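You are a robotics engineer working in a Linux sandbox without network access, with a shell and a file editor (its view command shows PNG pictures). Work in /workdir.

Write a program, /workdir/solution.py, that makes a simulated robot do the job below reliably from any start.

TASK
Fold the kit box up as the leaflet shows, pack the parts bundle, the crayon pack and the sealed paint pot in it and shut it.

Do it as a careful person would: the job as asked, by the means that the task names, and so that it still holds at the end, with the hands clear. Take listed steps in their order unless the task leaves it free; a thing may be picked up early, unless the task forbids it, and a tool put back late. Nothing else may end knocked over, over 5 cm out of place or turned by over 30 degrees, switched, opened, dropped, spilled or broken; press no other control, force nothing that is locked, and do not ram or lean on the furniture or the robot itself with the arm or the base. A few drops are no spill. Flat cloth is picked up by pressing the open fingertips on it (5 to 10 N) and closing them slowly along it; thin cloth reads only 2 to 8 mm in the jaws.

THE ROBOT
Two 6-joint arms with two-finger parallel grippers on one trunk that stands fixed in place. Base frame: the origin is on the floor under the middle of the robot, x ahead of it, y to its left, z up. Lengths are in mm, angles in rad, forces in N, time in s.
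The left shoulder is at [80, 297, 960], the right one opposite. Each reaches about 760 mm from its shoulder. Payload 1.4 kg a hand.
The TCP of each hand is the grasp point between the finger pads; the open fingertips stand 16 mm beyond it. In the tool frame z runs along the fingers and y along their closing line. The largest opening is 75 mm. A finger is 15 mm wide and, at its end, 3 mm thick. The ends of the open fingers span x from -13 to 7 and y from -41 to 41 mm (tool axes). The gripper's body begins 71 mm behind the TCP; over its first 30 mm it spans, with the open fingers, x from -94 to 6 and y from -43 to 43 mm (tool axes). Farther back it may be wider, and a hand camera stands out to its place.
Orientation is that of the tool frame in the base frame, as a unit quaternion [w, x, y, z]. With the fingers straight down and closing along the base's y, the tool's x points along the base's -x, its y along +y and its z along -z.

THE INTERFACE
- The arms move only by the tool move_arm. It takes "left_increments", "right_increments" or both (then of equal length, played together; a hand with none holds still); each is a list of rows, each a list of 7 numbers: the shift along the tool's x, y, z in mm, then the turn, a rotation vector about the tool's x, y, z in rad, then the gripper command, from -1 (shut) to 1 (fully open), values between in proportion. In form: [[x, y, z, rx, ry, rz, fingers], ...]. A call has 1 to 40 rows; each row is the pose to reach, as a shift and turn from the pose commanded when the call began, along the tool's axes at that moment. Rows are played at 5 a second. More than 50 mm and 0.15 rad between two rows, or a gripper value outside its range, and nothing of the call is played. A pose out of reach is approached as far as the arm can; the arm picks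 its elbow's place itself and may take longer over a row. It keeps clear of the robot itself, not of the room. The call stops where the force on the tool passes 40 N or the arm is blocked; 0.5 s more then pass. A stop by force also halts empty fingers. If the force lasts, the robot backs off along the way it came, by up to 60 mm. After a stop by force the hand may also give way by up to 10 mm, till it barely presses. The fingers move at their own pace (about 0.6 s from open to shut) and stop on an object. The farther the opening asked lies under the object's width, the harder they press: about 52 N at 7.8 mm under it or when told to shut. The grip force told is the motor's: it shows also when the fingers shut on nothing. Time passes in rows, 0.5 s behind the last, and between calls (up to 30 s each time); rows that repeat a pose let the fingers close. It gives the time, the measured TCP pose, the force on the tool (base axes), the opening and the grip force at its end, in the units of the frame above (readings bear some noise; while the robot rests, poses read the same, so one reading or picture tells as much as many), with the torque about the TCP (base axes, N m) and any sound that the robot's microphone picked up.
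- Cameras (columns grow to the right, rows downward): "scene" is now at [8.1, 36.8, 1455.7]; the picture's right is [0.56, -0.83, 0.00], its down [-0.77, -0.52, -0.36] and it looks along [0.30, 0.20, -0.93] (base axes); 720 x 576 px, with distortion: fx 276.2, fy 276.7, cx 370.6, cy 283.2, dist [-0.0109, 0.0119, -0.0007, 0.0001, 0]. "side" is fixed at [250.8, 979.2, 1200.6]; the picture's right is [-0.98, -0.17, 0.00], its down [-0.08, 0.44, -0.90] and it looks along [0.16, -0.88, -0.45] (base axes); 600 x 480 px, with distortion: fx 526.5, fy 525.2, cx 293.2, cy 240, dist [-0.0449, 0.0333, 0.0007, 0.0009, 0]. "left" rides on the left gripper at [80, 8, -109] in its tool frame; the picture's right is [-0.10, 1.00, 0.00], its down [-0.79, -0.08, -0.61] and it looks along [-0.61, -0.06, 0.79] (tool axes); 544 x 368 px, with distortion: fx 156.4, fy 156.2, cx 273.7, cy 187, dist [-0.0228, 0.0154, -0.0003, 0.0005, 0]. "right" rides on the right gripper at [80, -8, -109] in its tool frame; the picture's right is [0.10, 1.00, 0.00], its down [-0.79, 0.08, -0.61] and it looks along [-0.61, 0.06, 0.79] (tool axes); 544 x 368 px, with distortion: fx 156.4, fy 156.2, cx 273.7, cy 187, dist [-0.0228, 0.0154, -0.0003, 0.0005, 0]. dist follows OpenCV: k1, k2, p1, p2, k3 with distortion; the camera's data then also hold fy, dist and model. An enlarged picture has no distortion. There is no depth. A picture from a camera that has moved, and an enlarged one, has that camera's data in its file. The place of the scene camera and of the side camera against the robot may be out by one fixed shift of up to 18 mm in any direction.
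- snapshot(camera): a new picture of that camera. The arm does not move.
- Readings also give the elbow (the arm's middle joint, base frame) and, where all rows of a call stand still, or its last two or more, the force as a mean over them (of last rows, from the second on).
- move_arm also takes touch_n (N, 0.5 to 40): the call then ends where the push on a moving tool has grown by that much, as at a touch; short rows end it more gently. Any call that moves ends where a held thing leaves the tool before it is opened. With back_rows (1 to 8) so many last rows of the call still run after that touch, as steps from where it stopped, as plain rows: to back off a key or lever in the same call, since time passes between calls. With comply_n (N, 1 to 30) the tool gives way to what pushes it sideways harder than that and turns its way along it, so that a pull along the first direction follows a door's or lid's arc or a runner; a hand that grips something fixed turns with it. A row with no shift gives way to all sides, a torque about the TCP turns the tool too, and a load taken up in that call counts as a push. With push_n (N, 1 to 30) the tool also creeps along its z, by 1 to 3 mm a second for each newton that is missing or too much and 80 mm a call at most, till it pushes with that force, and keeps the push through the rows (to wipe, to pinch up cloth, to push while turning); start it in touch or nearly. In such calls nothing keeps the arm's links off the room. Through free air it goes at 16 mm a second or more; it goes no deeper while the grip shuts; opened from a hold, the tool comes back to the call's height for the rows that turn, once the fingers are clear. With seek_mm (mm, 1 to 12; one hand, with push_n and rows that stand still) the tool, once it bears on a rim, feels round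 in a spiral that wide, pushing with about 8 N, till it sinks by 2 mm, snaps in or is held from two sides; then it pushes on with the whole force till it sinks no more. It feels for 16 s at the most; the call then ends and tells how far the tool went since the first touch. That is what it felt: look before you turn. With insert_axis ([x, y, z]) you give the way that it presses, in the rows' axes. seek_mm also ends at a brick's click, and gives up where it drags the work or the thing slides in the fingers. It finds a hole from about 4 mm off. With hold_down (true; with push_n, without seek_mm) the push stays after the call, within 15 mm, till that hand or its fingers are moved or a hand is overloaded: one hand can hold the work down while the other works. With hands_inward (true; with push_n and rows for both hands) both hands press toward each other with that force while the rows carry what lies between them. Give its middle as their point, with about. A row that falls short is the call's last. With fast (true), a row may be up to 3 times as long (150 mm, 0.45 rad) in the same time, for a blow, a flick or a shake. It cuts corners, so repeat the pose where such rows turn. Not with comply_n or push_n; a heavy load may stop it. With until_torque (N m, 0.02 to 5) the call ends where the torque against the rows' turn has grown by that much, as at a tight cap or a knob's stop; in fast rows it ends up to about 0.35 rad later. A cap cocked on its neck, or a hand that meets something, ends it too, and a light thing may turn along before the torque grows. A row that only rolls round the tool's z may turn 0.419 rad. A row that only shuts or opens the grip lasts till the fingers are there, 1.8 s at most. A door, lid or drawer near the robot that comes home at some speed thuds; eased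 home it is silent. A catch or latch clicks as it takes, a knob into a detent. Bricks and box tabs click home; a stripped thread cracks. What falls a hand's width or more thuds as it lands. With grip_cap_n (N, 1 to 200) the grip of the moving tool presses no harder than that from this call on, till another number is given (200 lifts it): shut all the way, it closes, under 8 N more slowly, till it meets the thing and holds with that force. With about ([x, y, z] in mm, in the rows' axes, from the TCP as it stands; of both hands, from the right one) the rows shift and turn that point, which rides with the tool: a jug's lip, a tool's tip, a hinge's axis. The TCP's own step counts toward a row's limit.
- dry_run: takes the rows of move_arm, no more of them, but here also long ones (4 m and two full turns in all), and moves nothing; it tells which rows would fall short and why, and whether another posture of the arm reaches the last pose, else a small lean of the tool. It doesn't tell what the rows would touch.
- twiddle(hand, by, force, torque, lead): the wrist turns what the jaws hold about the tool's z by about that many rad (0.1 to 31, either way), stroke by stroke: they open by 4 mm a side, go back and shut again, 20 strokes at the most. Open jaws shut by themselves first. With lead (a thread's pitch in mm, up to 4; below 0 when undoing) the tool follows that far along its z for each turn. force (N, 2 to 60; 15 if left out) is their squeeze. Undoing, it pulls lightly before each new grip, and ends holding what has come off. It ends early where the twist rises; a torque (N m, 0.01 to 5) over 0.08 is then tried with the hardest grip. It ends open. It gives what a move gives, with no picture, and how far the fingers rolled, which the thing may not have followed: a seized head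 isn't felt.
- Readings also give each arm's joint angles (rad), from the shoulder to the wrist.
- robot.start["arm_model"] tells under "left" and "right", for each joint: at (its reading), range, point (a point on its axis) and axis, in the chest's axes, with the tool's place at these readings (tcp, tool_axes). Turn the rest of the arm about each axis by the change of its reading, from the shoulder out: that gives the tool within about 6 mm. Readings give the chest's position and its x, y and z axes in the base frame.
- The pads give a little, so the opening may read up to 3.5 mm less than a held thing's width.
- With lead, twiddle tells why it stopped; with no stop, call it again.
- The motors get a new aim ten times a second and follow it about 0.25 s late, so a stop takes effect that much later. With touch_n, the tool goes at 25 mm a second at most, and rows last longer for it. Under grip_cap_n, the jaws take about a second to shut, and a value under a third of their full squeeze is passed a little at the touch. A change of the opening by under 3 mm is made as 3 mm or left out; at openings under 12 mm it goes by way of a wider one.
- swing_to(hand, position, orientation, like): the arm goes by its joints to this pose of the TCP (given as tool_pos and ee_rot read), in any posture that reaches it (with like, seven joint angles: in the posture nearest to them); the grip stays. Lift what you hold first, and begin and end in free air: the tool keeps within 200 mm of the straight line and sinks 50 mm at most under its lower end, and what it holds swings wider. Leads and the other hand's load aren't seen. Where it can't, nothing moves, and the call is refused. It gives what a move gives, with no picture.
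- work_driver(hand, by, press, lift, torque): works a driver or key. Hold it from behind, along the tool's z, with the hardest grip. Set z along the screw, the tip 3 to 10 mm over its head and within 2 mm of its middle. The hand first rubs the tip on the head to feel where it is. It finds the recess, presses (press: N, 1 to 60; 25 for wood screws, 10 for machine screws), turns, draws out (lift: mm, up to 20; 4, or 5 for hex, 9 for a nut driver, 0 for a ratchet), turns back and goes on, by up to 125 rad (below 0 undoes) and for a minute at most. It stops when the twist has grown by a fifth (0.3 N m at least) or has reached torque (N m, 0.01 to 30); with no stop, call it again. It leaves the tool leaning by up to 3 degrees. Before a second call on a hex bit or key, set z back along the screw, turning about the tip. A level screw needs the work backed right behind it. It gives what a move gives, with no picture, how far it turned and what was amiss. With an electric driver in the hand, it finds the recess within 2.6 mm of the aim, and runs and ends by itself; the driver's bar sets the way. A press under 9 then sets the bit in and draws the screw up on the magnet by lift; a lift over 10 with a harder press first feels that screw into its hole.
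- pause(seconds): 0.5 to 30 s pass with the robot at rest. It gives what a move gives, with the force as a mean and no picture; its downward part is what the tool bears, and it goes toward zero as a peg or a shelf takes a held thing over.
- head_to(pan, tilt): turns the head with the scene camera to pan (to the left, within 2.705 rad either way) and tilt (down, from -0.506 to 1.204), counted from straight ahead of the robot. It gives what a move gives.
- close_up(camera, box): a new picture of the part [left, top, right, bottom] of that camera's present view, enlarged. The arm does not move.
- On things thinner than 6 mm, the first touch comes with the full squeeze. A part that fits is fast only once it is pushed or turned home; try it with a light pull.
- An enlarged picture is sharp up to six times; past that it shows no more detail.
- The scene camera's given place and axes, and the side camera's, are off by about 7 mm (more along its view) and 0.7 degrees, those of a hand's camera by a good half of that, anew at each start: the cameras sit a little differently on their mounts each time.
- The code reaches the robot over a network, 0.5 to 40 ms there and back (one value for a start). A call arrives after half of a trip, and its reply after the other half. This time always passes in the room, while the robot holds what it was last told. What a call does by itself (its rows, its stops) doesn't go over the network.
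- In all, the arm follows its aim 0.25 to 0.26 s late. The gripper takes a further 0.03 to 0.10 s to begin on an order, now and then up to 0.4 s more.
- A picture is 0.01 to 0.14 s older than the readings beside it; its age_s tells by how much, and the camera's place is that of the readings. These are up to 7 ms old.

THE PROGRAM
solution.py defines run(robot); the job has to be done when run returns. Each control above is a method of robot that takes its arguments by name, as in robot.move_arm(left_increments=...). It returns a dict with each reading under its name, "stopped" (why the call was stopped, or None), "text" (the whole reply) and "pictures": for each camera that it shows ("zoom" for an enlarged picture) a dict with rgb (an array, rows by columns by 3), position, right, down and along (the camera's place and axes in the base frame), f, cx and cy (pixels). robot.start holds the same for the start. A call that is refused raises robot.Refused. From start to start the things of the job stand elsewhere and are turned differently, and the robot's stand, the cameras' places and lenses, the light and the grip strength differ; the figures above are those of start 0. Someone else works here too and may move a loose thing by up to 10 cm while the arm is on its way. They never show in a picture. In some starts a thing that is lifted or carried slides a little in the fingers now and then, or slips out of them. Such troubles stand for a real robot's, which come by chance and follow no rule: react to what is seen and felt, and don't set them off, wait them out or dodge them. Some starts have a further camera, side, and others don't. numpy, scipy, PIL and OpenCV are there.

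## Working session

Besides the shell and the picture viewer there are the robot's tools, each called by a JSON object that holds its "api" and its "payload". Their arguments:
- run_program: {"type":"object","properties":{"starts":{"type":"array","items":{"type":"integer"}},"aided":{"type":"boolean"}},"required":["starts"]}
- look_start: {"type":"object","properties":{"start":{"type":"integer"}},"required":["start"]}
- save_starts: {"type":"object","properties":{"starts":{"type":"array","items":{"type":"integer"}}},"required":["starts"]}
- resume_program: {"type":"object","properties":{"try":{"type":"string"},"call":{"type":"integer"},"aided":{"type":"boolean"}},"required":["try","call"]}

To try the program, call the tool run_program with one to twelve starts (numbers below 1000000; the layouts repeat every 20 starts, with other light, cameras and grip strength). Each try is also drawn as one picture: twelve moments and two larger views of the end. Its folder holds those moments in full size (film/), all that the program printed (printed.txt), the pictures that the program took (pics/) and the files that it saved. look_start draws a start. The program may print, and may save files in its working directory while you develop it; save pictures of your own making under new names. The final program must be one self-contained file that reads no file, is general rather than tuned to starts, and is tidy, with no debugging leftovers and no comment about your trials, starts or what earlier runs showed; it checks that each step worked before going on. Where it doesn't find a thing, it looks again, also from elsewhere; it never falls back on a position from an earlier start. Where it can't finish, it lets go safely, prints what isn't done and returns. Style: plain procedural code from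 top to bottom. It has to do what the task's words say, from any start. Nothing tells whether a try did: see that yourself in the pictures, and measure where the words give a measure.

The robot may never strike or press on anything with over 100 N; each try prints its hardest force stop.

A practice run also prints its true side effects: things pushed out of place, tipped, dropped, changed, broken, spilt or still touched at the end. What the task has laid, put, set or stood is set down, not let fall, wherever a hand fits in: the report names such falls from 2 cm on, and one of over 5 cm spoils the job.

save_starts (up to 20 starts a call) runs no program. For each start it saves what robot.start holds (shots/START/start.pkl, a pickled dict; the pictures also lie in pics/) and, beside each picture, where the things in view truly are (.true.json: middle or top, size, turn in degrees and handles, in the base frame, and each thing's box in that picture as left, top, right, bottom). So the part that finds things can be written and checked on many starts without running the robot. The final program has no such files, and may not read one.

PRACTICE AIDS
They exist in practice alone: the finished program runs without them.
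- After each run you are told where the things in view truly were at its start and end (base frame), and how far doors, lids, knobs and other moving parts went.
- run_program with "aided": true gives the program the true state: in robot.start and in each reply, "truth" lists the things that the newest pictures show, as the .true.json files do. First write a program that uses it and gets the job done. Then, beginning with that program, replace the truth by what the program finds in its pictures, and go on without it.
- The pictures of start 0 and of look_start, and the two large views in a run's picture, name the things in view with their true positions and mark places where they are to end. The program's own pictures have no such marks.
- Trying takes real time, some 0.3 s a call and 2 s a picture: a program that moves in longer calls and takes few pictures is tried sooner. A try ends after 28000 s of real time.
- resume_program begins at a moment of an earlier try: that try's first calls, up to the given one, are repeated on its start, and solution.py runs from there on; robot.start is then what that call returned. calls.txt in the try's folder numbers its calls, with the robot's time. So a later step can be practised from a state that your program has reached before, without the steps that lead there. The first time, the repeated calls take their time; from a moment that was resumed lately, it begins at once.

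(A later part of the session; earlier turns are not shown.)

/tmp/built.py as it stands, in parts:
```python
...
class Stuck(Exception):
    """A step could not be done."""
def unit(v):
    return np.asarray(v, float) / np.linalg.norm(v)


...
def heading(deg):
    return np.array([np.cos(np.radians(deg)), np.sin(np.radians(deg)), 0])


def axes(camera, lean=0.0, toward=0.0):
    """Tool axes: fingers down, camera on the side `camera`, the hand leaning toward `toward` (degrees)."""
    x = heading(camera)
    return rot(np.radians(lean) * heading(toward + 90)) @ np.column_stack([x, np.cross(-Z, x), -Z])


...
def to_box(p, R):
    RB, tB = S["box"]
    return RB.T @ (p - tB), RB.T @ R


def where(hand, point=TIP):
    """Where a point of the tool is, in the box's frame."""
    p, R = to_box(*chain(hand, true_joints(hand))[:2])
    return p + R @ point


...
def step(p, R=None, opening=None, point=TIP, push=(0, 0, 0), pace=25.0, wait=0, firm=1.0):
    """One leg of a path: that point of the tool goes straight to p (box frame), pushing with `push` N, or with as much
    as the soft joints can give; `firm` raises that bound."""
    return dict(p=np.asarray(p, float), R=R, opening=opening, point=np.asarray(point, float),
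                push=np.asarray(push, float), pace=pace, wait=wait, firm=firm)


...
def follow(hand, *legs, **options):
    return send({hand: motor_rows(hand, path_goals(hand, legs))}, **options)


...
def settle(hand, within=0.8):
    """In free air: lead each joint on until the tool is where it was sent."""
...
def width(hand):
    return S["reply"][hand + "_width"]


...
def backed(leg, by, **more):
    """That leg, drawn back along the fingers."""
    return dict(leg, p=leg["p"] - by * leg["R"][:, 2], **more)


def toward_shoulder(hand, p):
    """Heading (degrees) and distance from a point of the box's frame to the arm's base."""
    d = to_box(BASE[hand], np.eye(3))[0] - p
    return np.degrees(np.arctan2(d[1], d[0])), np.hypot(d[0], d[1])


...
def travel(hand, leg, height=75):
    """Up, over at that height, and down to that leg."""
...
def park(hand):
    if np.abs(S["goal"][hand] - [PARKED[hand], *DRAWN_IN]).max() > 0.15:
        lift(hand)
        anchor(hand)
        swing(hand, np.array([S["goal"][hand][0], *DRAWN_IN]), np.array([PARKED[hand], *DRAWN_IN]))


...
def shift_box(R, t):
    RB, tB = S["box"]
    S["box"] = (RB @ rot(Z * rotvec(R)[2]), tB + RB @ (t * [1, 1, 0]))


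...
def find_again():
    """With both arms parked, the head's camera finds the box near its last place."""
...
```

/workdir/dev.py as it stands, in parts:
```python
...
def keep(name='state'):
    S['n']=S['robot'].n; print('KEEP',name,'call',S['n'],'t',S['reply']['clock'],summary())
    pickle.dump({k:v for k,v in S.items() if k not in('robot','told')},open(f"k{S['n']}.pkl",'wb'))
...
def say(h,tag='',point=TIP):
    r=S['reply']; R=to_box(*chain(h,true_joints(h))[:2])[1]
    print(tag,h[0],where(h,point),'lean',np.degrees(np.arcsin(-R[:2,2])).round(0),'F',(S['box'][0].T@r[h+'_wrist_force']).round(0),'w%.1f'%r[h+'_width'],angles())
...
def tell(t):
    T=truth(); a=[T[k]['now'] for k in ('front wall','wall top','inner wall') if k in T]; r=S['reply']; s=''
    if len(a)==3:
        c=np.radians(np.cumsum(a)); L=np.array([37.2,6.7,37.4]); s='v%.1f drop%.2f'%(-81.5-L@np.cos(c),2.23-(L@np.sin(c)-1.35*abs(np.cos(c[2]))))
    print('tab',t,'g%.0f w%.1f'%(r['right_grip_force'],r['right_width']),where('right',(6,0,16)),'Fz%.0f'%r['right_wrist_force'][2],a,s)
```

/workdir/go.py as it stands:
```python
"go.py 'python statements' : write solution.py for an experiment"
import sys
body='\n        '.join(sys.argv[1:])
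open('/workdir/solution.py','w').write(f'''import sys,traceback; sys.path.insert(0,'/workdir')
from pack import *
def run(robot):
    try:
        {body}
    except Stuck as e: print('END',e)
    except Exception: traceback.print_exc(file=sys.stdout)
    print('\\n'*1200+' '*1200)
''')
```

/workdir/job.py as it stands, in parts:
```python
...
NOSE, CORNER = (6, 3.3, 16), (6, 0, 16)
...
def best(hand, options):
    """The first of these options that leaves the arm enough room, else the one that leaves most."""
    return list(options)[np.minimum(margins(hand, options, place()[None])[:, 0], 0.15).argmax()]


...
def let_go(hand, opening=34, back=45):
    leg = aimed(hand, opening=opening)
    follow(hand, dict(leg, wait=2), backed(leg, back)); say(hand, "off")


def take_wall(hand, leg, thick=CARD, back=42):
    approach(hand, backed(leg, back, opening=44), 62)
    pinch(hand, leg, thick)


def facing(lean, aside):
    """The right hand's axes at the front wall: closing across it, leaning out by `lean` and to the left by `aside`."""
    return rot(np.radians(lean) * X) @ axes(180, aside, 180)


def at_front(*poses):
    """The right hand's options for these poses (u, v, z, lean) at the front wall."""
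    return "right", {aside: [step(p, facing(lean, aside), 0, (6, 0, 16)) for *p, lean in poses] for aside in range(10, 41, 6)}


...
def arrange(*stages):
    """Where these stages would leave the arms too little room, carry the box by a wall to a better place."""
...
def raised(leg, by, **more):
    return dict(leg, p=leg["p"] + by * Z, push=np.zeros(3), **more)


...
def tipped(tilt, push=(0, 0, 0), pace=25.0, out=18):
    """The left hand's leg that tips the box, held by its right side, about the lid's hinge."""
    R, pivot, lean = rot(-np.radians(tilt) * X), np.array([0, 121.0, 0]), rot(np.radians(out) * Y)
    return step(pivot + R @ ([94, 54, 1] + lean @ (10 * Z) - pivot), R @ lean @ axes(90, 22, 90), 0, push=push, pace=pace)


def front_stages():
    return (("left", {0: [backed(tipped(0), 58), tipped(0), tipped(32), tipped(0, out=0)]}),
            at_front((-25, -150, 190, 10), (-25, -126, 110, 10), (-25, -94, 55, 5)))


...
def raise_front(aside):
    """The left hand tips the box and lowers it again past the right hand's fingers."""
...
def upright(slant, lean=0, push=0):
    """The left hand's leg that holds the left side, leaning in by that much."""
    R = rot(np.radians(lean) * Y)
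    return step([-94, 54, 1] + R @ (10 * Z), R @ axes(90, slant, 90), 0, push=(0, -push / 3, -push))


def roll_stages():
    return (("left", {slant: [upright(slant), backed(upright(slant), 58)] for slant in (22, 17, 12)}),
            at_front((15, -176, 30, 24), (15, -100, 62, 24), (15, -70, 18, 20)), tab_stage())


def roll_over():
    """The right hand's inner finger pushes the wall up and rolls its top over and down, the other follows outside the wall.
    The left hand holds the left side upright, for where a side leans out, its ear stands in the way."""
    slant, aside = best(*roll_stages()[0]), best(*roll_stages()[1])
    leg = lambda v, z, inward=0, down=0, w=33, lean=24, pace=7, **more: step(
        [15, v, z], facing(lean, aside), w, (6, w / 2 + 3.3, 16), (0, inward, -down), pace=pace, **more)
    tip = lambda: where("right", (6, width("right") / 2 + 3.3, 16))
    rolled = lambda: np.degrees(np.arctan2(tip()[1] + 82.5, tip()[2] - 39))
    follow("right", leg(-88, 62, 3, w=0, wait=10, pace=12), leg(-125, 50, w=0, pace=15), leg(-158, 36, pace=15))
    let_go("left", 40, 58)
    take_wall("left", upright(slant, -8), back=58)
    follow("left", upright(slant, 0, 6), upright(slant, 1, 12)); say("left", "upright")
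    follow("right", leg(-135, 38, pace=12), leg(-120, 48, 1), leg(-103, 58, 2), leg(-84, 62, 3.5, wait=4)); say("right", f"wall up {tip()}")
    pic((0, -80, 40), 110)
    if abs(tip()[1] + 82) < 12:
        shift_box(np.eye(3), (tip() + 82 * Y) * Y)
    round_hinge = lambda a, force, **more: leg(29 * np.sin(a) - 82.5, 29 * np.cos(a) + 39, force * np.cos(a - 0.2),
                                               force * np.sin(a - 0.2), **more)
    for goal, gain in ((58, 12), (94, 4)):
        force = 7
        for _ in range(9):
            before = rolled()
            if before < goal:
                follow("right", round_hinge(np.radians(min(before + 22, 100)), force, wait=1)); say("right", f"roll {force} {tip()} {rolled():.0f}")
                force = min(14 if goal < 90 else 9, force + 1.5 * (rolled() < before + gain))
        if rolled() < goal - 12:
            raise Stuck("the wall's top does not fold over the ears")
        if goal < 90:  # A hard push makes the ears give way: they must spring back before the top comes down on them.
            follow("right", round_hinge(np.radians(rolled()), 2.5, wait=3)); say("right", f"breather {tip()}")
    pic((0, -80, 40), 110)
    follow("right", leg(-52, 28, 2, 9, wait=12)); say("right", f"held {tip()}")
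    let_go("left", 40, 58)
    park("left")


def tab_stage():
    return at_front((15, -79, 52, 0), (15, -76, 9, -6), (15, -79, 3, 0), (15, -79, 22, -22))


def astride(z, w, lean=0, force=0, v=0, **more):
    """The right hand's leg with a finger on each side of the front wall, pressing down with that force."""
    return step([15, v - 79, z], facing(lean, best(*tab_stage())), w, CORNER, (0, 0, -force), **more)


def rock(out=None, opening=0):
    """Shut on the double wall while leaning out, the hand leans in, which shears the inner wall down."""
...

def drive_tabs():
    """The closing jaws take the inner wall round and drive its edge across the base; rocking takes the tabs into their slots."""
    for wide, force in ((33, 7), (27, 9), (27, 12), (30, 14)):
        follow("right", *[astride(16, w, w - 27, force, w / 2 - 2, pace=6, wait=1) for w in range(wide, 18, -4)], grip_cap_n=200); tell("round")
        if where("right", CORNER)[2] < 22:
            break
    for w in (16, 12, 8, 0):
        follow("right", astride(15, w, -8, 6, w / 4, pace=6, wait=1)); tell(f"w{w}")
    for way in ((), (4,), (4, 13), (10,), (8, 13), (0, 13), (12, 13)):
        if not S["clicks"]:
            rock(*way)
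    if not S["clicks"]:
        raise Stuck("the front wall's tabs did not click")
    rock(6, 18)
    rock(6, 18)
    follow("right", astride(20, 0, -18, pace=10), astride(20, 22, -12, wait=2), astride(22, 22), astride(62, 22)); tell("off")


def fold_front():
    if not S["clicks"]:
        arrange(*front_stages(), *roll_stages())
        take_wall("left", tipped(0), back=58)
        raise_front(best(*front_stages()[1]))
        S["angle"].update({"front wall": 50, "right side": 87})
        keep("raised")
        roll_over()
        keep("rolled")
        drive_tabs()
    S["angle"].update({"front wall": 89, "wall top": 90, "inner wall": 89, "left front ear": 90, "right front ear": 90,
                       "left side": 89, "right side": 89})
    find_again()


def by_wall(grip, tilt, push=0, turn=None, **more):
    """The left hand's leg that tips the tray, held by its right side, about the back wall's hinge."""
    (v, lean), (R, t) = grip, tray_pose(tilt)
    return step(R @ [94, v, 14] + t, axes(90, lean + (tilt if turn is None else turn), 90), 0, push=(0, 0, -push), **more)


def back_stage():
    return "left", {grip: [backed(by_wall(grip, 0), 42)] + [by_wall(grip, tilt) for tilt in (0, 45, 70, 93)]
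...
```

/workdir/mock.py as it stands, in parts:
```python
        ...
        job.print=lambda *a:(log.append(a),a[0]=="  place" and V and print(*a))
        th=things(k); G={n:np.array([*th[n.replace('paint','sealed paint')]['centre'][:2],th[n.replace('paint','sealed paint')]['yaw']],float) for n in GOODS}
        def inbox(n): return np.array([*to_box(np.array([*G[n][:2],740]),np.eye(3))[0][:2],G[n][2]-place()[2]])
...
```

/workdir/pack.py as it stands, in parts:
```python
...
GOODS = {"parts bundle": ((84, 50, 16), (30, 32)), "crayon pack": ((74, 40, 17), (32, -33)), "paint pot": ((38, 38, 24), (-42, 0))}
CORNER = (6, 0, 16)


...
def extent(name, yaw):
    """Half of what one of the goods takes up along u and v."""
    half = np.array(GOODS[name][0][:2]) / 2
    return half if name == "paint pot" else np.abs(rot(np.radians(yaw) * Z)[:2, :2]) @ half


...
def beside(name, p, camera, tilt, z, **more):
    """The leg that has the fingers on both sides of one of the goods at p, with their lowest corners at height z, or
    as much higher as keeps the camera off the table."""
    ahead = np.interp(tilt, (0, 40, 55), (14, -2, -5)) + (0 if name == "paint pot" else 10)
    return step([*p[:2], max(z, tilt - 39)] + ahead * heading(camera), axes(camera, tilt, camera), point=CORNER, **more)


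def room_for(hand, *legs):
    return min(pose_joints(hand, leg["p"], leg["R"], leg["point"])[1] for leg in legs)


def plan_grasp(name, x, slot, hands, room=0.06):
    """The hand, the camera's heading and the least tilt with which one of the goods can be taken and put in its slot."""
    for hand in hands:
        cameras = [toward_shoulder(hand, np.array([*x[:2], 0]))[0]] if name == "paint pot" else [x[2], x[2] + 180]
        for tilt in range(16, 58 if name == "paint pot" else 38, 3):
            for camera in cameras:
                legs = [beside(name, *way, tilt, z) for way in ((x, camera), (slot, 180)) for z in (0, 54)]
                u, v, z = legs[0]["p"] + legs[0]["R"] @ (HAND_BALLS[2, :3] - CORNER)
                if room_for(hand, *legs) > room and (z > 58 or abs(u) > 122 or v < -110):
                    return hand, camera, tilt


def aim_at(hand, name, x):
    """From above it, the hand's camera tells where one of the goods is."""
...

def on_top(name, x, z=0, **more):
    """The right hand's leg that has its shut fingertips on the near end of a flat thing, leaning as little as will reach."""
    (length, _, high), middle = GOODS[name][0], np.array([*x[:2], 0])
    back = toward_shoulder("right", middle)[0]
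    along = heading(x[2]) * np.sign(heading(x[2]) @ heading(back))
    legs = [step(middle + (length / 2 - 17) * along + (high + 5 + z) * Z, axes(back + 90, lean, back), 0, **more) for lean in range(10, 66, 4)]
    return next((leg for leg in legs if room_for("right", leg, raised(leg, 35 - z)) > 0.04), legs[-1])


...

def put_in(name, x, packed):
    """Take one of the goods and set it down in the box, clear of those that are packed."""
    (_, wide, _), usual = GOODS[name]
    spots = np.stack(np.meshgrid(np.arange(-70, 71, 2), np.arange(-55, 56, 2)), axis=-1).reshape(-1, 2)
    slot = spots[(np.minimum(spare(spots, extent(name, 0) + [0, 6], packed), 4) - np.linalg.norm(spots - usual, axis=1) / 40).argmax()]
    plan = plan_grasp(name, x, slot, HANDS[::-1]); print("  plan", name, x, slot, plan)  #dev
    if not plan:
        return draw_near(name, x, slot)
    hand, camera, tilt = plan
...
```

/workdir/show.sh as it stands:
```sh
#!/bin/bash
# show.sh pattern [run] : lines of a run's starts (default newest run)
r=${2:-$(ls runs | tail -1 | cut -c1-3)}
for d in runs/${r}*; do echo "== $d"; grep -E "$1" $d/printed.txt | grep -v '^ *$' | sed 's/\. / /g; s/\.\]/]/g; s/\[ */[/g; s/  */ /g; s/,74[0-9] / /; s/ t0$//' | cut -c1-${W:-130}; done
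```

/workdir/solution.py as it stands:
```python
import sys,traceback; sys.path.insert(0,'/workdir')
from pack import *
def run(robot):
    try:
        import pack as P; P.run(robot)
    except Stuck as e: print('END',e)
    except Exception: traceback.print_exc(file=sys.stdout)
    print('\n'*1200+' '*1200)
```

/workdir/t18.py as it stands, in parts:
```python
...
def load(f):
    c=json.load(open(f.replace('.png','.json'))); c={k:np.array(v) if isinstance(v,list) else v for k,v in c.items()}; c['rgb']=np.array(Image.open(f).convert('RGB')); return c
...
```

```bash
cd /workdir && cat mockall.sh; cat > t30.py <<'E'
from pack import *
import json,glob,pickle
S.update(offset={h:np.zeros(6) for h in HANDS})
for st in range(40,60):
    f=glob.glob(f'shots/{st}/pics/*scene.true.json')[0]; T=json.load(open(f)); T=T if isinstance(T,list) else T.get('things',T)
    T={t['name']:t for t in T}
    S['box']=(rot(np.radians(40)*Z),np.array([440,110,740.]))
    s=f'{st-40:2d}'
    for name in GOODS:
        t=T.get(name.replace('paint','sealed paint'))
        if not t: s+=' | ?'; continue
        p=to_box(np.array(t['centre'],float),np.eye(3))[0]; x=np.array([*p[:2],(t['yaw']-40)%180])
        pl=plan_grasp(name,x,GOODS[name][1],HANDS[::-1]); b,d=toward_shoulder('right',p*[1,1,0]); dl=toward_shoulder('left',p*[1,1,0])[1]
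        s+=' | %s %d,%d d%d/%d rel%3d %s'%(name[:2]+name[3],*t['centre'][:2],d,dl,(x[2]-b+90)%180-90,(pl[0][0]+str(pl[2])) if pl else 'NONE')
    print(s)
E
python3 t30.py; grep -l "on top" runs/1[5-6]*/printed.txt
```

```text
#!/bin/bash
cd /workdir
OMP_NUM_THREADS=1 python3 mock.py 0 1 2 3 4 5 6 7 8 9 > /tmp/ma.txt 2>&1 &
OMP_NUM_THREADS=1 python3 mock.py 10 11 12 13 14 15 16 17 18 19 > /tmp/mb.txt 2>&1 &
wait; cat /tmp/ma.txt /tmp/mb.txt | sed 's/\. / /g; s/\.\]/]/g; s/\[ */[/g; s/  */ /g' | cut -c1-170
 0 | pat 610,120 d692/578 rel -6 l34 | cry 652,51 d688/642 rel  0 NONE | pan 693,-17 d693/707 rel  6 r55
 1 | pat 618,-119 d586/697 rel 43 r31 | cry 549,-79 d536/618 rel 36 r25 | pan 479,-40 d493/539 rel 29 r16
 2 | pat 719,-111 d685/776 rel-79 NONE | cry 648,-147 d607/738 rel-77 NONE | pan 577,-183 d530/707 rel-75 r16
 3 | pat 497,-6 d526/533 rel  0 r28 | cry 542,-72 d533/608 rel  8 r25 | pan 587,-138 d551/685 rel 16 r19
 4 | pat 594,-34 d596/629 rel-60 NONE | cry 639,33 d667/637 rel-63 NONE | pan 684,99 d740/655 rel-66 NONE
 5 | pat 443,-64 d449/528 rel 76 r28 | cry 519,-39 d528/570 rel 78 r37 | pan 595,-15 d606/620 rel 79 r31
 6 | pat 517,-70 d511/588 rel-66 r28 | cry 569,-9 d586/595 rel-69 l28 | pan 620,52 d661/612 rel-72 r46
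 7 | pat 650,-102 d622/713 rel-71 NONE | cry 586,-151 d546/692 rel-68 r34 | pan 523,-199 d473/680 rel-65 r16
 8 | pat 636,-227 d580/780 rel  6 r28 | cry 617,-149 d577/715 rel -1 r25 | pan 598,-71 d584/653 rel -9 r28
 9 | pat 614,2 d630/629 rel-33 NONE | cry 607,-78 d590/664 rel-27 r28 | pan 600,-157 d558/707 rel-19 r22
10 | pat 659,115 d728/626 rel-77 l37 | cry 604,57 d650/595 rel-76 l28 | pan 549,-1 d573/574 rel-74 r25
11 | pat 656,-19 d658/676 rel 69 NONE | cry 577,-25 d585/610 rel 66 NONE | pan 497,-31 d513/548 rel 63 r16
12 | pat 544,-62 d539/604 rel-76 l31 | cry 605,-11 d616/627 rel-77 NONE | pan 666,41 d695/659 rel-79 r55
13 | pat 655,-74 d636/702 rel 18 NONE | cry 605,-11 d616/627 rel 11 r34 | pan 555,51 d606/554 rel  3 r34
14 | pat 528,-32 d539/573 rel 77 l25 | cry 605,-8 d618/626 rel 78 NONE | pan 681,15 d696/683 rel 80 r55
15 | pat 620,1 d635/634 rel 21 NONE | cry 681,-51 d669/713 rel 28 NONE | pan 742,-103 d709/792 rel 33 NONE
16 | pat 660,-128 d624/737 rel 29 r37 | cry 603,-72 d588/658 rel 22 r28 | pan 547,-15 d564/579 rel 14 r22
17 | pat 690,-169 d643/785 rel 47 NONE | cry 621,-128 d586/705 rel 41 r31 | pan 553,-86 d537/626 rel 35 r16
18 | pat 658,-39 d652/687 rel-60 NONE | cry 610,-103 d584/681 rel-56 NONE | pan 563,-168 d520/687 rel-51 r16
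19 | pat 685,-191 d634/794 rel 29 NONE | cry 634,-129 d598/716 rel 22 r31 | pan 584,-67 d573/639 rel 15 r25
runs/152_start105/printed.txt
runs/153_start105/printed.txt
runs/154_start106/printed.txt
runs/154_start109/printed.txt
runs/157_start108/printed.txt
runs/158_start108/printed.txt
runs/159_start111/printed.txt
runs/159_start112/printed.txt
runs/160_start110/printed.txt
runs/164_start116/printed.txt
runs/164_start117/printed.txt
runs/168_start118/printed.txt
runs/168_start120/printed.txt
```

```bash
cd /workdir && python3 - <<'E'
import re,glob
num=lambda s:[float(x) for x in re.findall(r'-?\d+\.?\d*',s)]
for f in sorted(glob.glob('runs/1[5-6]*/printed.txt')):
    L=open(f).read().split('\n')
    for i,l in enumerate(L):
        if l.startswith('on top') and i>1 and 'true' in L[i-1]:
            name=re.search(r'good\d+ (\w+ \w+)',L[i-1]).group(1); a=num(L[i-1].split('true')[1]); t0=num(l)[:3]; t1=num(L[i+1])[:3]
            b=next((num(m.split('true')[1]) for m in L[i+2:i+12] if name in m and 'true' in m),None)
            if b: print(f[5:17],name[:6],'tip moved %.0f'%((t1[0]-t0[0])**2+(t1[1]-t0[1])**2)**.5,'z',t0[2],t1[2],'thing %.0f'%((b[0]-a[0])**2+(b[1]-a[1])**2)**.5,'z',a[2],b[2],'yaw',a[3],b[3])
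E
grep -h "KEEP good\|KEEP folding" runs/168_start118/printed.txt | cut -c1-40
```

```text
159_start111 crayon tip moved 42 z 19.9 19.7 thing 39 z 15.0 15.0 yaw 76.0 75.0
159_start111 parts  tip moved 129 z 18.9 19.5 thing 106 z 15.0 15.0 yaw 76.0 66.0
164_start116 parts  tip moved 26 z 20.4 20.7 thing 22 z 15.0 15.0 yaw 4.0 3.0
164_start117 parts  tip moved 57 z 23.0 23.1 thing 43 z 15.0 15.0 yaw 17.0 14.0
164_start117 parts  tip moved 26 z 21.7 22.9 thing 20 z 15.0 15.0 yaw 14.0 15.0
168_start118 crayon tip moved 29 z 20.7 20.7 thing 27 z 15.0 15.0 yaw 94.0 95.0
168_start118 parts  tip moved 89 z 19.0 20.4 thing 69 z 15.0 15.0 yaw 94.0 99.0
168_start118 parts  tip moved 25 z 20.1 21.0 thing 19 z 15.0 15.0 yaw 99.0 101.0
168_start120 crayon tip moved 89 z 18.1 -2.3 thing 43 z 15.0 15.0 yaw 5.0 4.0
168_start120 crayon tip moved 41 z 14.8 -2.8 thing 4 z 15.0 15.0 yaw 4.0 5.0
168_start120 crayon tip moved 42 z 15.3 -3.2 thing 5 z 15.0 15.0 yaw 5.0 5.0
168_start120 crayon tip moved 27 z 14.0 14.0 thing 26 z 15.0 13.0 yaw 5.0 5.0
168_start120 paint  tip moved 46 z 25.5 2.7 thing 27 z 19.0 25.0 yaw 5.0 64.0
KEEP folding call 510 t 1041.1 LS=90 RS=
KEEP good519 call 519 t 1060.4 LS=90 RS=
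KEEP good542 call 542 t 1098.7 LS=90 RS=
KEEP good559 call 559 t 1129.2 LS=90 RS=
KEEP good583 call 583 t 1172.2 LS=90 RS=
KEEP good600 call 600 t 1205.0 LS=90 RS=
KEEP good615 call 615 t 1233.9 LS=90 RS=
```

```bash
cd /workdir && python3 - <<'E'
s=open('pack.py').read()
a=s.index('def on_top('); b=s.index('def put_in(')
s=s[:a]+'''def hook(hand, name, x):
    """The leg that has the shut fingertips behind the far edge of one of the goods, leaning as little as will reach.
    Where that edge is too far off, they are to press on its top."""
    size, middle = np.array(GOODS[name][0]), x * [1, 1, 0]
    back = toward_shoulder(hand, middle)[0]
    edge = 19 if name == "paint pot" else 0.5 / np.abs(heading(back - x[2]) / size).max()
    for beyond, lean in [(edge + 8, lean) for lean in range(21, 64, 3)] + [(k, 63) for k in np.arange(edge, 12 - edge, -6)]:
        leg = step(middle - beyond * heading(back) + (size[2] - 5) * Z, axes(back + 90, lean, back), 0, pace=8)
        if room_for(hand, leg, raised(leg, 35)) > 0.03 and (beyond > 12 or name != "paint pot"):
            return dict(leg, push=(-1 if beyond > edge else -4) * Z)


def plan_pull(hand, name, x, slot):
    """The way along which this hand can pull one of the goods, clear of the box, till it can be gripped; and its cost."""
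    leg, back = hook(hand, name, x), heading(toward_shoulder(hand, x * [1, 1, 0])[0])
    for far in range(10, 170, 10) if leg else ():
        u, v, _ = x + (far + 20) * back
        if abs(u) < 150 and v > -135:
            return (500, far * back) if far > 20 else None
        if plan_grasp(name, x + far * back, slot, HANDS):
            return far + 100 * (1 + leg["R"][2, 2]), (far + 20) * back


def draw_near(name, x, slot):
    """What lies too far off to be gripped is drawn nearer with the fingertips."""
    pulls = {hand: pull for hand in HANDS for pull in [plan_pull(hand, name, x, slot)] if pull}; print("  pulls", pulls)  #dev
    if not pulls:
        raise Stuck(f"the {name} is out of reach")
    hand = min(pulls, key=lambda hand: pulls[hand][0] + 30 * (hand == "left"))
    leg, way = hook(hand, name, x), pulls[hand][1]
    travel(hand, raised(dict(leg, p=leg["p"] + 40 * unit(way)), 45))
    leg = hook(hand, name, aim_at(hand, name, x)) or leg
    follow(hand, raised(leg, 35, pace=20), raised(leg, 20, pace=12))
    settle(hand, 2)
    follow(hand, dict(leg, pace=4, wait=1)); say(hand, "hooked")
    follow(hand, dict(leg, p=leg["p"] + way, wait=2)); say(hand, "drawn")
    follow(hand, raised(dict(leg, p=leg["p"] + way), 50))


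'''+s[b:]
s=s.replace('for tilt in range(16, 58 if name == "paint pot" else 38, 3):','for tilt in range(16, 38, 3):')
s=s.replace('''    """The leg that has the fingers on both sides of one of the goods at p, with their lowest corners at height z, or
    as much higher as keeps the camera off the table."""
    ahead = np.interp(tilt, (0, 40, 55), (14, -2, -5)) + (0 if name == "paint pot" else 10)
    return step([*p[:2], max(z, tilt - 39)] + ahead''','''    """The leg that has the fingers on both sides of one of the goods at p, with their lowest corners at height z."""
    ahead = (14 if name == "paint pot" else 24) - 0.4 * tilt
    return step([*p[:2], z] + ahead''')
s=s.replace('CORNER = (6, 0, 16)\n','')
open('pack.py','w').write(s)

s=open('job.py').read()
a=s.index('def roll_stages('); b=s.index('def tab_stage(')
s=s[:a]+'''def roll_stages():
    return (("left", {slant: [upright(slant), backed(upright(slant), 58)] for slant in (22, 17, 12)}),
            at_front((15, -176, 30, 24), (15, -100, 68, 24), (15, -70, 18, 20)), tab_stage())


def by_tip(v, z, inward=0, down=0, w=34, lean=24, pace=7, **more):
    """The right hand's leg that has its inner fingertip there, pushing into the box and down."""
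    return step([15, v, z], facing(lean, S["aside"]), w, (6, w / 2 + 3.3, 16), (0, inward, -down), pace=pace, **more)


def about_top():
    """How far the right hand's inner fingertip has come round the front wall's top (degrees), and its distance from it."""
    _, v, z = where("right", (6, width("right") / 2 + 3.3, 16))
    return np.degrees(np.arctan2(v + 82.5, z - 39)), np.hypot(v + 82.5, z - 39)


def round_top(angle, force, flatter, **more):
    a, b = np.radians([angle, angle - flatter])
    return by_tip(31 * np.sin(a) - 82.5, 31 * np.cos(a) + 39, force * np.cos(b), force * np.sin(b), **more)


def roll(goal, ahead, flatter, most):
    """Roll the wall's top on, harder where it does not give, unless the finger slides down it. Tells whether it got there."""
    force = 7
    for _ in range(8):
        before, radius = about_top()
        if before > goal or radius < 20:
            break
        follow("right", round_top(min(before + ahead, 100), force, flatter, wait=1)); say("right", "roll %.1f %.0f r%.0f" % (force, *about_top()))
        force = min(most, force + 1.3 * (about_top()[0] < before + 8))
    return about_top()[0] > goal - 10 and about_top()[1] > 20


def hold_side():
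    """The left hand holds the left side upright, for where a side leans out, its ear stands in the way of the wall's top."""
    slant = best(*roll_stages()[0])
    take_wall("left", upright(slant, -8), back=58)
    follow("left", upright(slant, 0, 6), upright(slant, 1, 12)); say("left", "upright")


def roll_fresh():
    """The right hand's inner finger pushes the wall up and rolls its top over, the other one follows outside the wall."""
    follow("right", by_tip(-142, 42, pace=12), by_tip(-125, 53, 1), by_tip(-106, 64, 2), by_tip(-84, 68, 3.5, wait=4)); say("right", "wall up %.0f r%.0f" % about_top())
    angle, radius = about_top()
    if abs(angle) < 25:
        shift_box(np.eye(3), radius * np.sin(np.radians(angle)) * Y)
    for _ in range(3):
        creased = roll(55, 14, 26, 13)
        # A hard push makes the ears give way: they must spring back before the top comes down on them.
        follow("right", round_top(30, 1, 0), by_tip(-90, 68, wait=2)); say("right", "breather %.0f r%.0f" % about_top())
        follow("right", round_top(10, 2.5, 0), *[round_top(30, 4, 0), round_top(52, 5.5, 0)] * creased); say("right", "again %.0f r%.0f" % about_top())
        if creased and roll(92, 22, 6, 9):
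            return
    raise Stuck("the wall's top does not fold over the ears")


def roll_curled():
    """Where the wall's top has been rolled before, the outer finger pushes the wall up while the inner one is over its top."""
    follow("right", *[by_tip(v, z, push, 0, 37, 35, wait=push) for v, z, push in ((-125, 42, 0), (-95, 44, 1), (-70, 48, 2), (-50, 50, 4))]); say("right", "curled %.0f r%.0f" % about_top())
    follow("right", round_top(90, 6, 6)); say("right", "down %.0f r%.0f" % about_top())
    if not roll(92, 22, 6, 9):
        raise Stuck("the wall's top does not fold over the ears")


'''+s[b:]
a=s.index('def drive_tabs('); b=s.index('def by_wall(')
s=s[:a]+'''def drive_tabs():
    """The closing jaws take the inner wall round and drive its edge across the base; rocking takes the tabs into their slots."""
    for wide, force in ((34, 7), (28, 9), (28, 12), (32, 12), (28, 14)):
        follow("right", *[astride(15, w, w - 27, force, w / 2 - 2, pace=6, wait=1) for w in range(wide, 18, -4)], grip_cap_n=200); tell("round")
        if where("right", CORNER)[2] < (19 if force < 12 else 23):
            for w in (16, 12, 8, 0):
                follow("right", astride(15, w, -8, 6, w / 4, pace=6, wait=1)); tell(f"w{w}")
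            if width("right") < 12:
                break
    for way in ((), (4,), (4, 13), (10,), (8, 13), (0, 13), (12, 13)):
        if not S["clicks"] and width("right") > 6:
            rock(*way)
    if not S["clicks"]:
        raise Stuck("the front wall's tabs did not click")
    rock(6, 18)
    rock(6, 18)
    follow("right", astride(20, 0, -18, pace=10), astride(20, 22, -12, wait=2), astride(22, 22), astride(62, 22)); tell("off")


def roll_over():
    hold_side()
    (roll_curled if S["angle"].get("wall top", 0) > 35 else roll_fresh)()
    S["angle"].update({"wall top": 57, "inner wall": 15})
    follow("right", by_tip(-51, 28, 1, 9, wait=12)); say("right", "held %.0f r%.0f" % about_top())
    let_go("left", 40, 58)
    park("left")


def stand_front():
    arrange(*front_stages(), *roll_stages())
    S["aside"] = best(*roll_stages()[1])
    if "front wall" in S["angle"]:
        return travel("right", by_tip(-165, 36), 110)
    take_wall("left", tipped(0), back=58)
    raise_front(best(*front_stages()[1]))
    S["angle"].update({"front wall": 48, "right side": 87})
    keep("raised")
    follow("right", by_tip(-88, 62, 3, w=0, wait=10, pace=12), by_tip(-125, 50, w=0, pace=15), by_tip(-162, 38, pace=15))
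    let_go("left", 40, 58)


def fold_front():
    if not S["clicks"]:
        stand_front()
        roll_over()
        keep("rolled")
        drive_tabs()
    S["angle"].update({"front wall": 89, "wall top": 90, "inner wall": 89, "left front ear": 90, "right front ear": 90,
                       "left side": 89, "right side": 89})
    find_again()


'''+s[b:]
open('job.py','w').write(s)
E
cat >> t30.py <<'E'
print()
for st in range(40,60):
    f=glob.glob(f'shots/{st}/pics/*scene.true.json')[0]; T=json.load(open(f)); T=T if isinstance(T,list) else T.get('things',T)
    T={t['name']:t for t in T}; s=f'{st-40:2d}'
    for name in GOODS:
        t=T.get(name.replace('paint','sealed paint'))
        p=to_box(np.array(t['centre'],float),np.eye(3))[0]; x=np.array([*p[:2],(t['yaw']-40)%180])
        if not plan_grasp(name,x,GOODS[name][1],HANDS[::-1]):
            s+=' | '+name[:2]+name[3]
            for h in HANDS:
                pl=plan_pull(h,name,x,GOODS[name][1]); hk=hook(h,name,x)
                s+=' %s '%h[0]+('%d/%d/%d%s'%(pl[0],np.linalg.norm(pl[1]),np.degrees(np.arccos(-hk['R'][2,2])),'T'*int(hk['push'][2]<-2)) if pl else '-')
    print(s)
E
python3 t30.py | tail -20
```

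```text
 0 | cry l 500/40/39 r 95/70/57 | pan l 140/109/59 r 107/90/50
 1
 2 | pat l - r 197/180/50 | cry l 184/150/63T r 90/100/27
 3
 4 | pat l 32/30/39 r 20/30/27 | cry l 42/40/39 r 49/40/45 | pan l 500/40/39 r -
 5
 6
 7 | pat l 154/120/63T r 96/100/32
 8
 9 | pat l 32/29/39 r 52/50/39
10
11 | pat l 500/99/50 r 135/130/42 | cry l 500/40/29 r 48/60/23
12 | cry l 32/30/39 r 33/40/29 | pan l 75/70/42 r 111/90/53
13 | pat l 59/30/59 r 35/29/42
14 | cry l 59/59/36 r 63/70/29 | pan l 103/90/48 r 111/90/53
15 | pat l 29/30/36 r 35/30/42 | cry l 124/90/63 r 87/70/50 | pan l - r 129/99/59
16
17 | pat l - r 75/70/42
18 | pat l 109/80/59 r 115/109/42 | cry l 61/40/53 r 18/30/23
19 | pat l - r 45/39/42
```

```bash
cd /workdir && python3 - <<'E'
s=open('pack.py').read()
s=s.replace('''    for beyond, lean in [(edge + 8, lean) for lean in range(21, 64, 3)] + [(k, 63) for k in np.arange(edge, 12 - edge, -6)]:
''','''    most = 63 if hand == "right" else 48
    for beyond, lean in [(edge + 10, lean) for lean in range(21, most, 3)] + [(k, most) for k in np.arange(edge + 10, 0, -3)]:
''')
s=s.replace('''        u, v, _ = x + (far + 20) * back
        if abs(u) < 150 and v > -135:
''','''        gap = np.maximum(np.abs(x + (far + 20) * back)[:2] - [94, 81] - extent(name, x[2]), 0)
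        if np.linalg.norm(gap) < 15:
''')
open('pack.py','w').write(s)
E
python3 t30.py | tail -20; python3 go.py "restore(robot,'168_start121/262')" "S['once']=True; S['aside']=best(*roll_stages()[1])" "follow('right', by_tip(-88, 62, 3, w=0, wait=10, pace=12), by_tip(-125, 50, w=0, pace=15), by_tip(-162, 38, pace=15)); let_go('left', 40, 58)" "roll_over(); drive_tabs()"; cp solution.py /tmp/s_raised.py
```

```text
 0 | cry l 500/49/39 r 99/70/59 | pan l - r 111/90/53
 1
 2 | pat l - r 201/180/53 | cry l - r 93/100/29
 3
 4 | pat l 32/30/39 r 20/30/27 | cry l 45/40/42 r 49/40/45 | pan l 65/60/42 r -
 5
 6
 7 | pat l - r 96/100/32
 8
 9 | pat l 35/29/42 r 55/50/42
10
11 | pat l 500/90/48 r 139/130/45 | cry l 500/40/29 r 48/60/23
12 | cry l 32/30/39 r 33/40/29 | pan l 75/70/42 r 111/90/53
13 | pat l 43/30/48T r 35/29/42
14 | cry l 59/59/36 r 63/70/29 | pan l 103/90/48 r 111/90/53
15 | pat l 29/30/36 r 35/30/42 | cry l - r 91/70/53 | pan l - r 129/99/59
16
17 | pat l - r 75/70/42
18 | pat l 93/80/48T r 115/109/42 | cry l 53/40/48T r 18/30/23
19 | pat l - r 45/39/42
```

{"api": "resume_program", "payload": {"try": "168_start121", "call": 262, "aided": true}}

```text
start 121: the program ran to its end; ended at 508 s after 13 calls; force stops 0; side effects: kit box inner is still touched; kit box left side is still touched; picture: runs/169_start121/film.png
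truly, at the start (base frame, mm): kit box middle [347.0, 184.0, 741.0], turned 37.0 degrees; parts bundle middle [618.0, -119.0, 755.0], turned -119.0 degrees; kit box inside top [346.0, 186.0, 743.0], turned 37.0 degrees; crayon pack middle [549.0, -79.0, 755.0], turned -119.0 degrees; sealed paint pot middle [479.0, -40.0, 759.0], turned -119.0 degrees; kit box left side middle [257.0, 117.0, 741.0], turned to 0.0 degrees (shut 90.0, open 0.0); kit box left front ear middle [318.0, 36.0, 741.0], turned to 0.0 degrees (shut 90.0, open 0.0); kit box left back ear middle [198.0, 197.0, 741.0], turned to 0.0 degrees (shut 90.0, open 0.0); kit box front wall middle [407.0, 104.0, 741.0], turned to -0.0 degrees (shut 90.0, open 0.0); kit box back wall middle [287.0, 265.0, 741.0], turned to -0.0 degrees (shut 90.0, open 0.0); kit box wall top middle [421.0, 86.0, 741.0], turned to 0.0 degrees (shut 90.0, open 0.0); kit box inner wall middle [433.0, 69.0, 741.0], turned to 0.0 degrees (shut 90.0, open 0.0); kit box left lid wing middle [146.0, 281.0, 741.0], turned to 0.0 degrees (shut 90.0, open 0.0); kit box right side middle [438.0, 252.0, 741.0], turned to 0.0 degrees (shut 90.0, open 0.0); kit box lid middle [231.0, 341.0, 741.0], turned to 0.0 degrees (shut 90.0, open 0.0); kit box right front ear middle [498.0, 170.0, 741.0], turned to 0.0 degrees (shut 90.0, open 0.0)
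truly, at the end (base frame, mm): kit box middle [404.0, 207.0, 742.0], turned 47.0 degrees; parts bundle middle [621.0, -122.0, 755.0], turned -120.0 degrees; kit box inside top [402.0, 208.0, 743.0], turned 47.0 degrees; crayon pack middle [552.0, -81.0, 755.0], turned -120.0 degrees; sealed paint pot middle [483.0, -41.0, 759.0], turned -120.0 degrees; kit box inner wall middle [487.0, 130.0, 795.0], turned to 1.5 degrees (shut 90.0, open 0.0); kit box left back ear middle [265.0, 204.0, 760.0], turned to -6.7 degrees (shut 90.0, open 0.0); kit box wall top middle [479.0, 137.0, 776.0], turned to 1.5 degrees (shut 90.0, open 0.0); kit box left side middle [340.0, 138.0, 760.0], turned to 90.7 degrees (shut 90.0, open 0.0); kit box front wall middle [471.0, 145.0, 757.0], turned to 57.8 degrees (shut 90.0, open 0.0); kit box right front ear middle [512.0, 206.0, 761.0], turned to 84.7 degrees (shut 90.0, open 0.0); kit box left front ear middle [412.0, 102.0, 760.0], turned to 92.8 degrees (shut 90.0, open 0.0); kit box back wall middle [330.0, 275.0, 742.0], turned to 0.2 degrees (shut 90.0, open 0.0); kit box left lid wing middle [188.0, 266.0, 742.0], turned to 0.4 degrees (shut 90.0, open 0.0); kit box right side middle [468.0, 277.0, 760.0], turned to 86.1 degrees (shut 90.0, open 0.0); kit box lid middle [260.0, 340.0, 742.0], turned to -0.1 degrees (shut 90.0, open 0.0)
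truly, parts that move: kit box left side turns from 90 (shut) to 0 (open) degrees: 0 at the start, 0 to 144.4 on the way, 90.7 at the end; kit box left front ear turns from 90 (shut) to 0 (open) degrees: 0 at the start, -19 to 159.6 on the way, 92.8 at the end; kit box left back ear turns from 90 (shut) to 0 (open) degrees: 0 at the start, -19.4 to 0.5 on the way, -6.7 at the end; kit box front wall turns from 90 (shut) to 0 (open) degrees: -0 at the start, -0.9 to 90.8 on the way, 57.8 at the end; kit box back wall turns from 90 (shut) to 0 (open) degrees: -0 at the start, -0.3 to 14.7 on the way, 0.2 at the end; kit box wall top turns from 90 (shut) to 0 (open) degrees: 0 at the start, -0.1 to 9.9 on the way, 1.5 at the end; kit box inner wall turns from 90 (shut) to 0 (open) degrees: 0 at the start, -0.1 to 8.4 on the way, 1.5 at the end; kit box left lid wing turns from 90 (shut) to 0 (open) degrees: 0 at the start, 0 to 0.4 on the way, 0.4 at the end
~~~~~~~~~~~~~~~~~~~~~~^~~~~~~~~
TypeError: can't multiply sequence by non-int of type 'numpy.bool'
```

```bash
cd /workdir; W=140 ./show.sh '.' | head -50
```

```text
== runs/169_start121
off l [91.9 77.3 64.1] lean [-1 22] F [-1 -1 -4] w40.0 RS=87 RFE=85 FW=47 WT=1 IW=1 box 406,206 45
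 look268 l [4] [-3 -3] -2.5 err [-13 8] 
pinch l [-93.5 50.5 10.8] lean [-8 17] F [-1 0 1] w2.0 LS=82 box 404,203 46
upright l [-92.4 50.4 10.2] lean [0 18] F [-1 5 11] w2.0 LS=90
wall up 4 r29 r [18.8 -100.6 63.1] lean [-40 -19] F [6 -4 -2] w33.6 LS=92 RFE=90 FW=91 WT=6 IW=4 box 404,204 46 t2
roll 7.0 40 r59 r [22.3 -64 78.9] lean [-40 -23] F [6 -2 -2] w34.2 box 404,208 48
roll 7.0 53 r48 r [21.4 -63.7 63 ] lean [-40 -21] F [-0 -4 5] w34.2 LS=90 RFE=92 box 403,208 48
roll 7.0 63 r41 r [20.5 -65.5 52.6] lean [-40 -20] F [-0 -4 7] w34.2 WT=3 IW=1
breather -15 r31 r [20 -110.5 64.6] lean [-40 -18] F [-7 1 1] w33.9 RFE=85 FW=58 box 404,207 47
Traceback (most recent call last):
 File "solution.py", line 8, in run
 roll_over(); drive_tabs()
 ~~~~~~~~~^^
 File "/workdir/job.py", line 400, in roll_over
 (roll_curled if S["angle"].get("wall top", 0) > 35 else roll_fresh)()
 ~~~~~~~~~~~~~~~~~~~~~~~~~~~~~~~~~~~~~~~~~~~~~~~~~~~~~~~~~~~~~~~~~~~^^
 File "/workdir/job.py", line 344, in roll_fresh
 follow("right", round_top(10, 2.5, 0), *[round_top(30, 4, 0), round_top(52, 5.5, 0)] * creased); say("right", "again %.0f r%.0f" % about_to
 ~~~~~~~~~~~~~~~~~~~~~~~~~~~~~~~~~~~~~~~~~~~~~^~~~~~~~~
TypeError: can't multiply sequence by non-int of type 'numpy.bool'
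```

```bash
cd /workdir && python3 - <<'E'
s=open('job.py').read()
a=s.index('def round_top('); b=s.index('def hold_side(')
s=s[:a]+'''def round_top(angle, force, steep=0.93, **more):
    a = np.radians(angle)
    return by_tip(30 * np.sin(a) - 82.5, 30 * np.cos(a) + 39, force * np.cos(steep * a), force * np.sin(steep * a), **more)


def roll(goal, ahead, steep, most):
    """Roll the wall's top on, harder where it does not give, unless the finger slides down it. Tells whether it got there."""
    force = 7
    for _ in range(8):
        before, radius = about_top()
        if radius > 45:
            raise Stuck("the finger slid off the wall's top")
        if before > goal or radius < 20:
            break
        follow("right", round_top(min(max(before, 8) + ahead, 100), force, steep, wait=1)); say("right", "roll %.1f %.0f r%.0f" % (force, *about_top()))
        force = min(most, force + 1.3 * (about_top()[0] < before + 8))
    return bool(about_top()[0] > goal - 10 and about_top()[1] > 20)


'''+s[b:]
s=s.replace('by_tip(-142, 42, pace=12), by_tip(-125, 53, 1), by_tip(-106, 64, 2), by_tip(-84, 68, 3.5, wait=4))','by_tip(-140, 41, pace=12), by_tip(-123, 51, 1), by_tip(-105, 62, 2), by_tip(-84, 66, 3.5, 0.5, wait=4))')
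s=s.replace('creased = roll(55, 14, 26, 13)','creased = roll(55, 16, 0.65, 13)')
s=s.replace('''round_top(30, 1, 0), by_tip(-90, 68, wait=2))''','''round_top(30, 1), by_tip(-88, 66, wait=2))''')
s=s.replace('round_top(10, 2.5, 0), *[round_top(30, 4, 0), round_top(52, 5.5, 0)] * creased)','round_top(10, 2.5), *[round_top(30, 4), round_top(52, 5.5)] * creased)')
s=s.replace('roll(92, 22, 6, 9)','roll(92, 22, 0.93, 9)').replace('round_top(90, 6, 6)','round_top(90, 6)')
open('job.py','w').write(s)
E
grep -n "round_top\|roll(" job.py | cut -c1-150; cp /tmp/s_raised.py solution.py
```

```text
24:    outline = np.concatenate([(points + np.roll(points, 1, axis=0) * k) / (1 + k) for points in corners(angles) for k in (0, 1)])
310:def round_top(angle, force, steep=0.93, **more):
315:def roll(goal, ahead, steep, most):
324:        follow("right", round_top(min(max(before, 8) + ahead, 100), force, steep, wait=1)); say("right", "roll %.1f %.0f r%.0f" % (force, *about_t
343:        creased = roll(55, 16, 0.65, 13)
345:        follow("right", round_top(30, 1), by_tip(-88, 66, wait=2)); say("right", "breather %.0f r%.0f" % about_top())
346:        follow("right", round_top(10, 2.5), *[round_top(30, 4), round_top(52, 5.5)] * creased); say("right", "again %.0f r%.0f" % about_top())
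347:        if creased and roll(92, 22, 0.93, 9):
355:    follow("right", round_top(90, 6)); say("right", "down %.0f r%.0f" % about_top())
356:    if not roll(92, 22, 0.93, 9):
```

{"api": "resume_program", "payload": {"try": "168_start121", "call": 262, "aided": true}}

```text
start 121: the program ran to its end; ended at 544 s after 44 calls; force stops 0; side effects: kit box roll is still touched; kit box left side is still touched; picture: runs/170_start121/film.png
truly, at the start (base frame, mm): kit box middle [347.0, 184.0, 741.0], turned 37.0 degrees; parts bundle middle [618.0, -119.0, 755.0], turned -119.0 degrees; kit box inside top [346.0, 186.0, 743.0], turned 37.0 degrees; crayon pack middle [549.0, -79.0, 755.0], turned -119.0 degrees; sealed paint pot middle [479.0, -40.0, 759.0], turned -119.0 degrees; kit box left side middle [257.0, 117.0, 741.0], turned to 0.0 degrees (shut 90.0, open 0.0); kit box left front ear middle [318.0, 36.0, 741.0], turned to 0.0 degrees (shut 90.0, open 0.0); kit box left back ear middle [198.0, 197.0, 741.0], turned to 0.0 degrees (shut 90.0, open 0.0); kit box front wall middle [407.0, 104.0, 741.0], turned to -0.0 degrees (shut 90.0, open 0.0); kit box back wall middle [287.0, 265.0, 741.0], turned to -0.0 degrees (shut 90.0, open 0.0); kit box wall top middle [421.0, 86.0, 741.0], turned to 0.0 degrees (shut 90.0, open 0.0); kit box inner wall middle [433.0, 69.0, 741.0], turned to 0.0 degrees (shut 90.0, open 0.0); kit box left lid wing middle [146.0, 281.0, 741.0], turned to 0.0 degrees (shut 90.0, open 0.0); kit box right side middle [438.0, 252.0, 741.0], turned to 0.0 degrees (shut 90.0, open 0.0); kit box lid middle [231.0, 341.0, 741.0], turned to 0.0 degrees (shut 90.0, open 0.0); kit box right front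 ear middle [498.0, 170.0, 741.0], turned to 0.0 degrees (shut 90.0, open 0.0)
truly, at the end (base frame, mm): kit box middle [404.0, 207.0, 741.0], turned 47.0 degrees; parts bundle middle [621.0, -122.0, 755.0], turned -120.0 degrees; kit box inside top [403.0, 208.0, 743.0], turned 47.0 degrees; crayon pack middle [552.0, -81.0, 755.0], turned -120.0 degrees; sealed paint pot middle [483.0, -41.0, 759.0], turned -120.0 degrees; kit box inner wall middle [455.0, 159.0, 798.0], turned to 1.5 degrees (shut 90.0, open 0.0); kit box wall top middle [465.0, 151.0, 781.0], turned to 40.6 degrees (shut 90.0, open 0.0); kit box left back ear middle [266.0, 204.0, 760.0], turned to -6.6 degrees (shut 90.0, open 0.0); kit box front wall middle [465.0, 150.0, 760.0], turned to 85.2 degrees (shut 90.0, open 0.0); kit box left side middle [340.0, 138.0, 760.0], turned to 90.9 degrees (shut 90.0, open 0.0); kit box right front ear middle [511.0, 207.0, 761.0], turned to 88.8 degrees (shut 90.0, open 0.0); kit box left front ear middle [412.0, 102.0, 759.0], turned to 92.8 degrees (shut 90.0, open 0.0); kit box back wall middle [330.0, 275.0, 742.0], turned to 0.1 degrees (shut 90.0, open 0.0); kit box right side middle [469.0, 277.0, 760.0], turned to 85.9 degrees (shut 90.0, open 0.0); kit box left lid wing middle [189.0, 265.0, 742.0], turned to 0.3 degrees (shut 90.0, open 0.0); kit box lid middle [261.0, 339.0, 742.0], turned to -0.2 degrees (shut 90.0, open 0.0)
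truly, parts that move: kit box left side turns from 90 (shut) to 0 (open) degrees: 0 at the start, 0 to 91.6 on the way, 90.9 at the end; kit box left front ear turns from 90 (shut) to 0 (open) degrees: 0 at the start, 0 to 110.1 on the way, 92.8 at the end; kit box left back ear turns from 90 (shut) to 0 (open) degrees: 0 at the start, -6.7 to 0 on the way, -6.6 at the end; kit box front wall turns from 90 (shut) to 0 (open) degrees: -0 at the start, -0 to 91.8 on the way, 85.2 at the end; kit box back wall turns from 90 (shut) to 0 (open) degrees: -0 at the start, -0 to 1.3 on the way, 0.1 at the end; kit box wall top turns from 90 (shut) to 0 (open) degrees: 0 at the start, 0 to 58.3 on the way, 40.6 at the end; kit box inner wall turns from 90 (shut) to 0 (open) degrees: 0 at the start, 0 to 11.6 on the way, 1.5 at the end; kit box left lid wing turns from 90 (shut) to 0 (open) degrees: 0 at the start, 0 to 0.3 on the way, 0.3 at the end
71.1  47.4] lean [-39. -19.] F [-6. -3. 17.] w33.6 
END the wall's top does not fold over the ears
```

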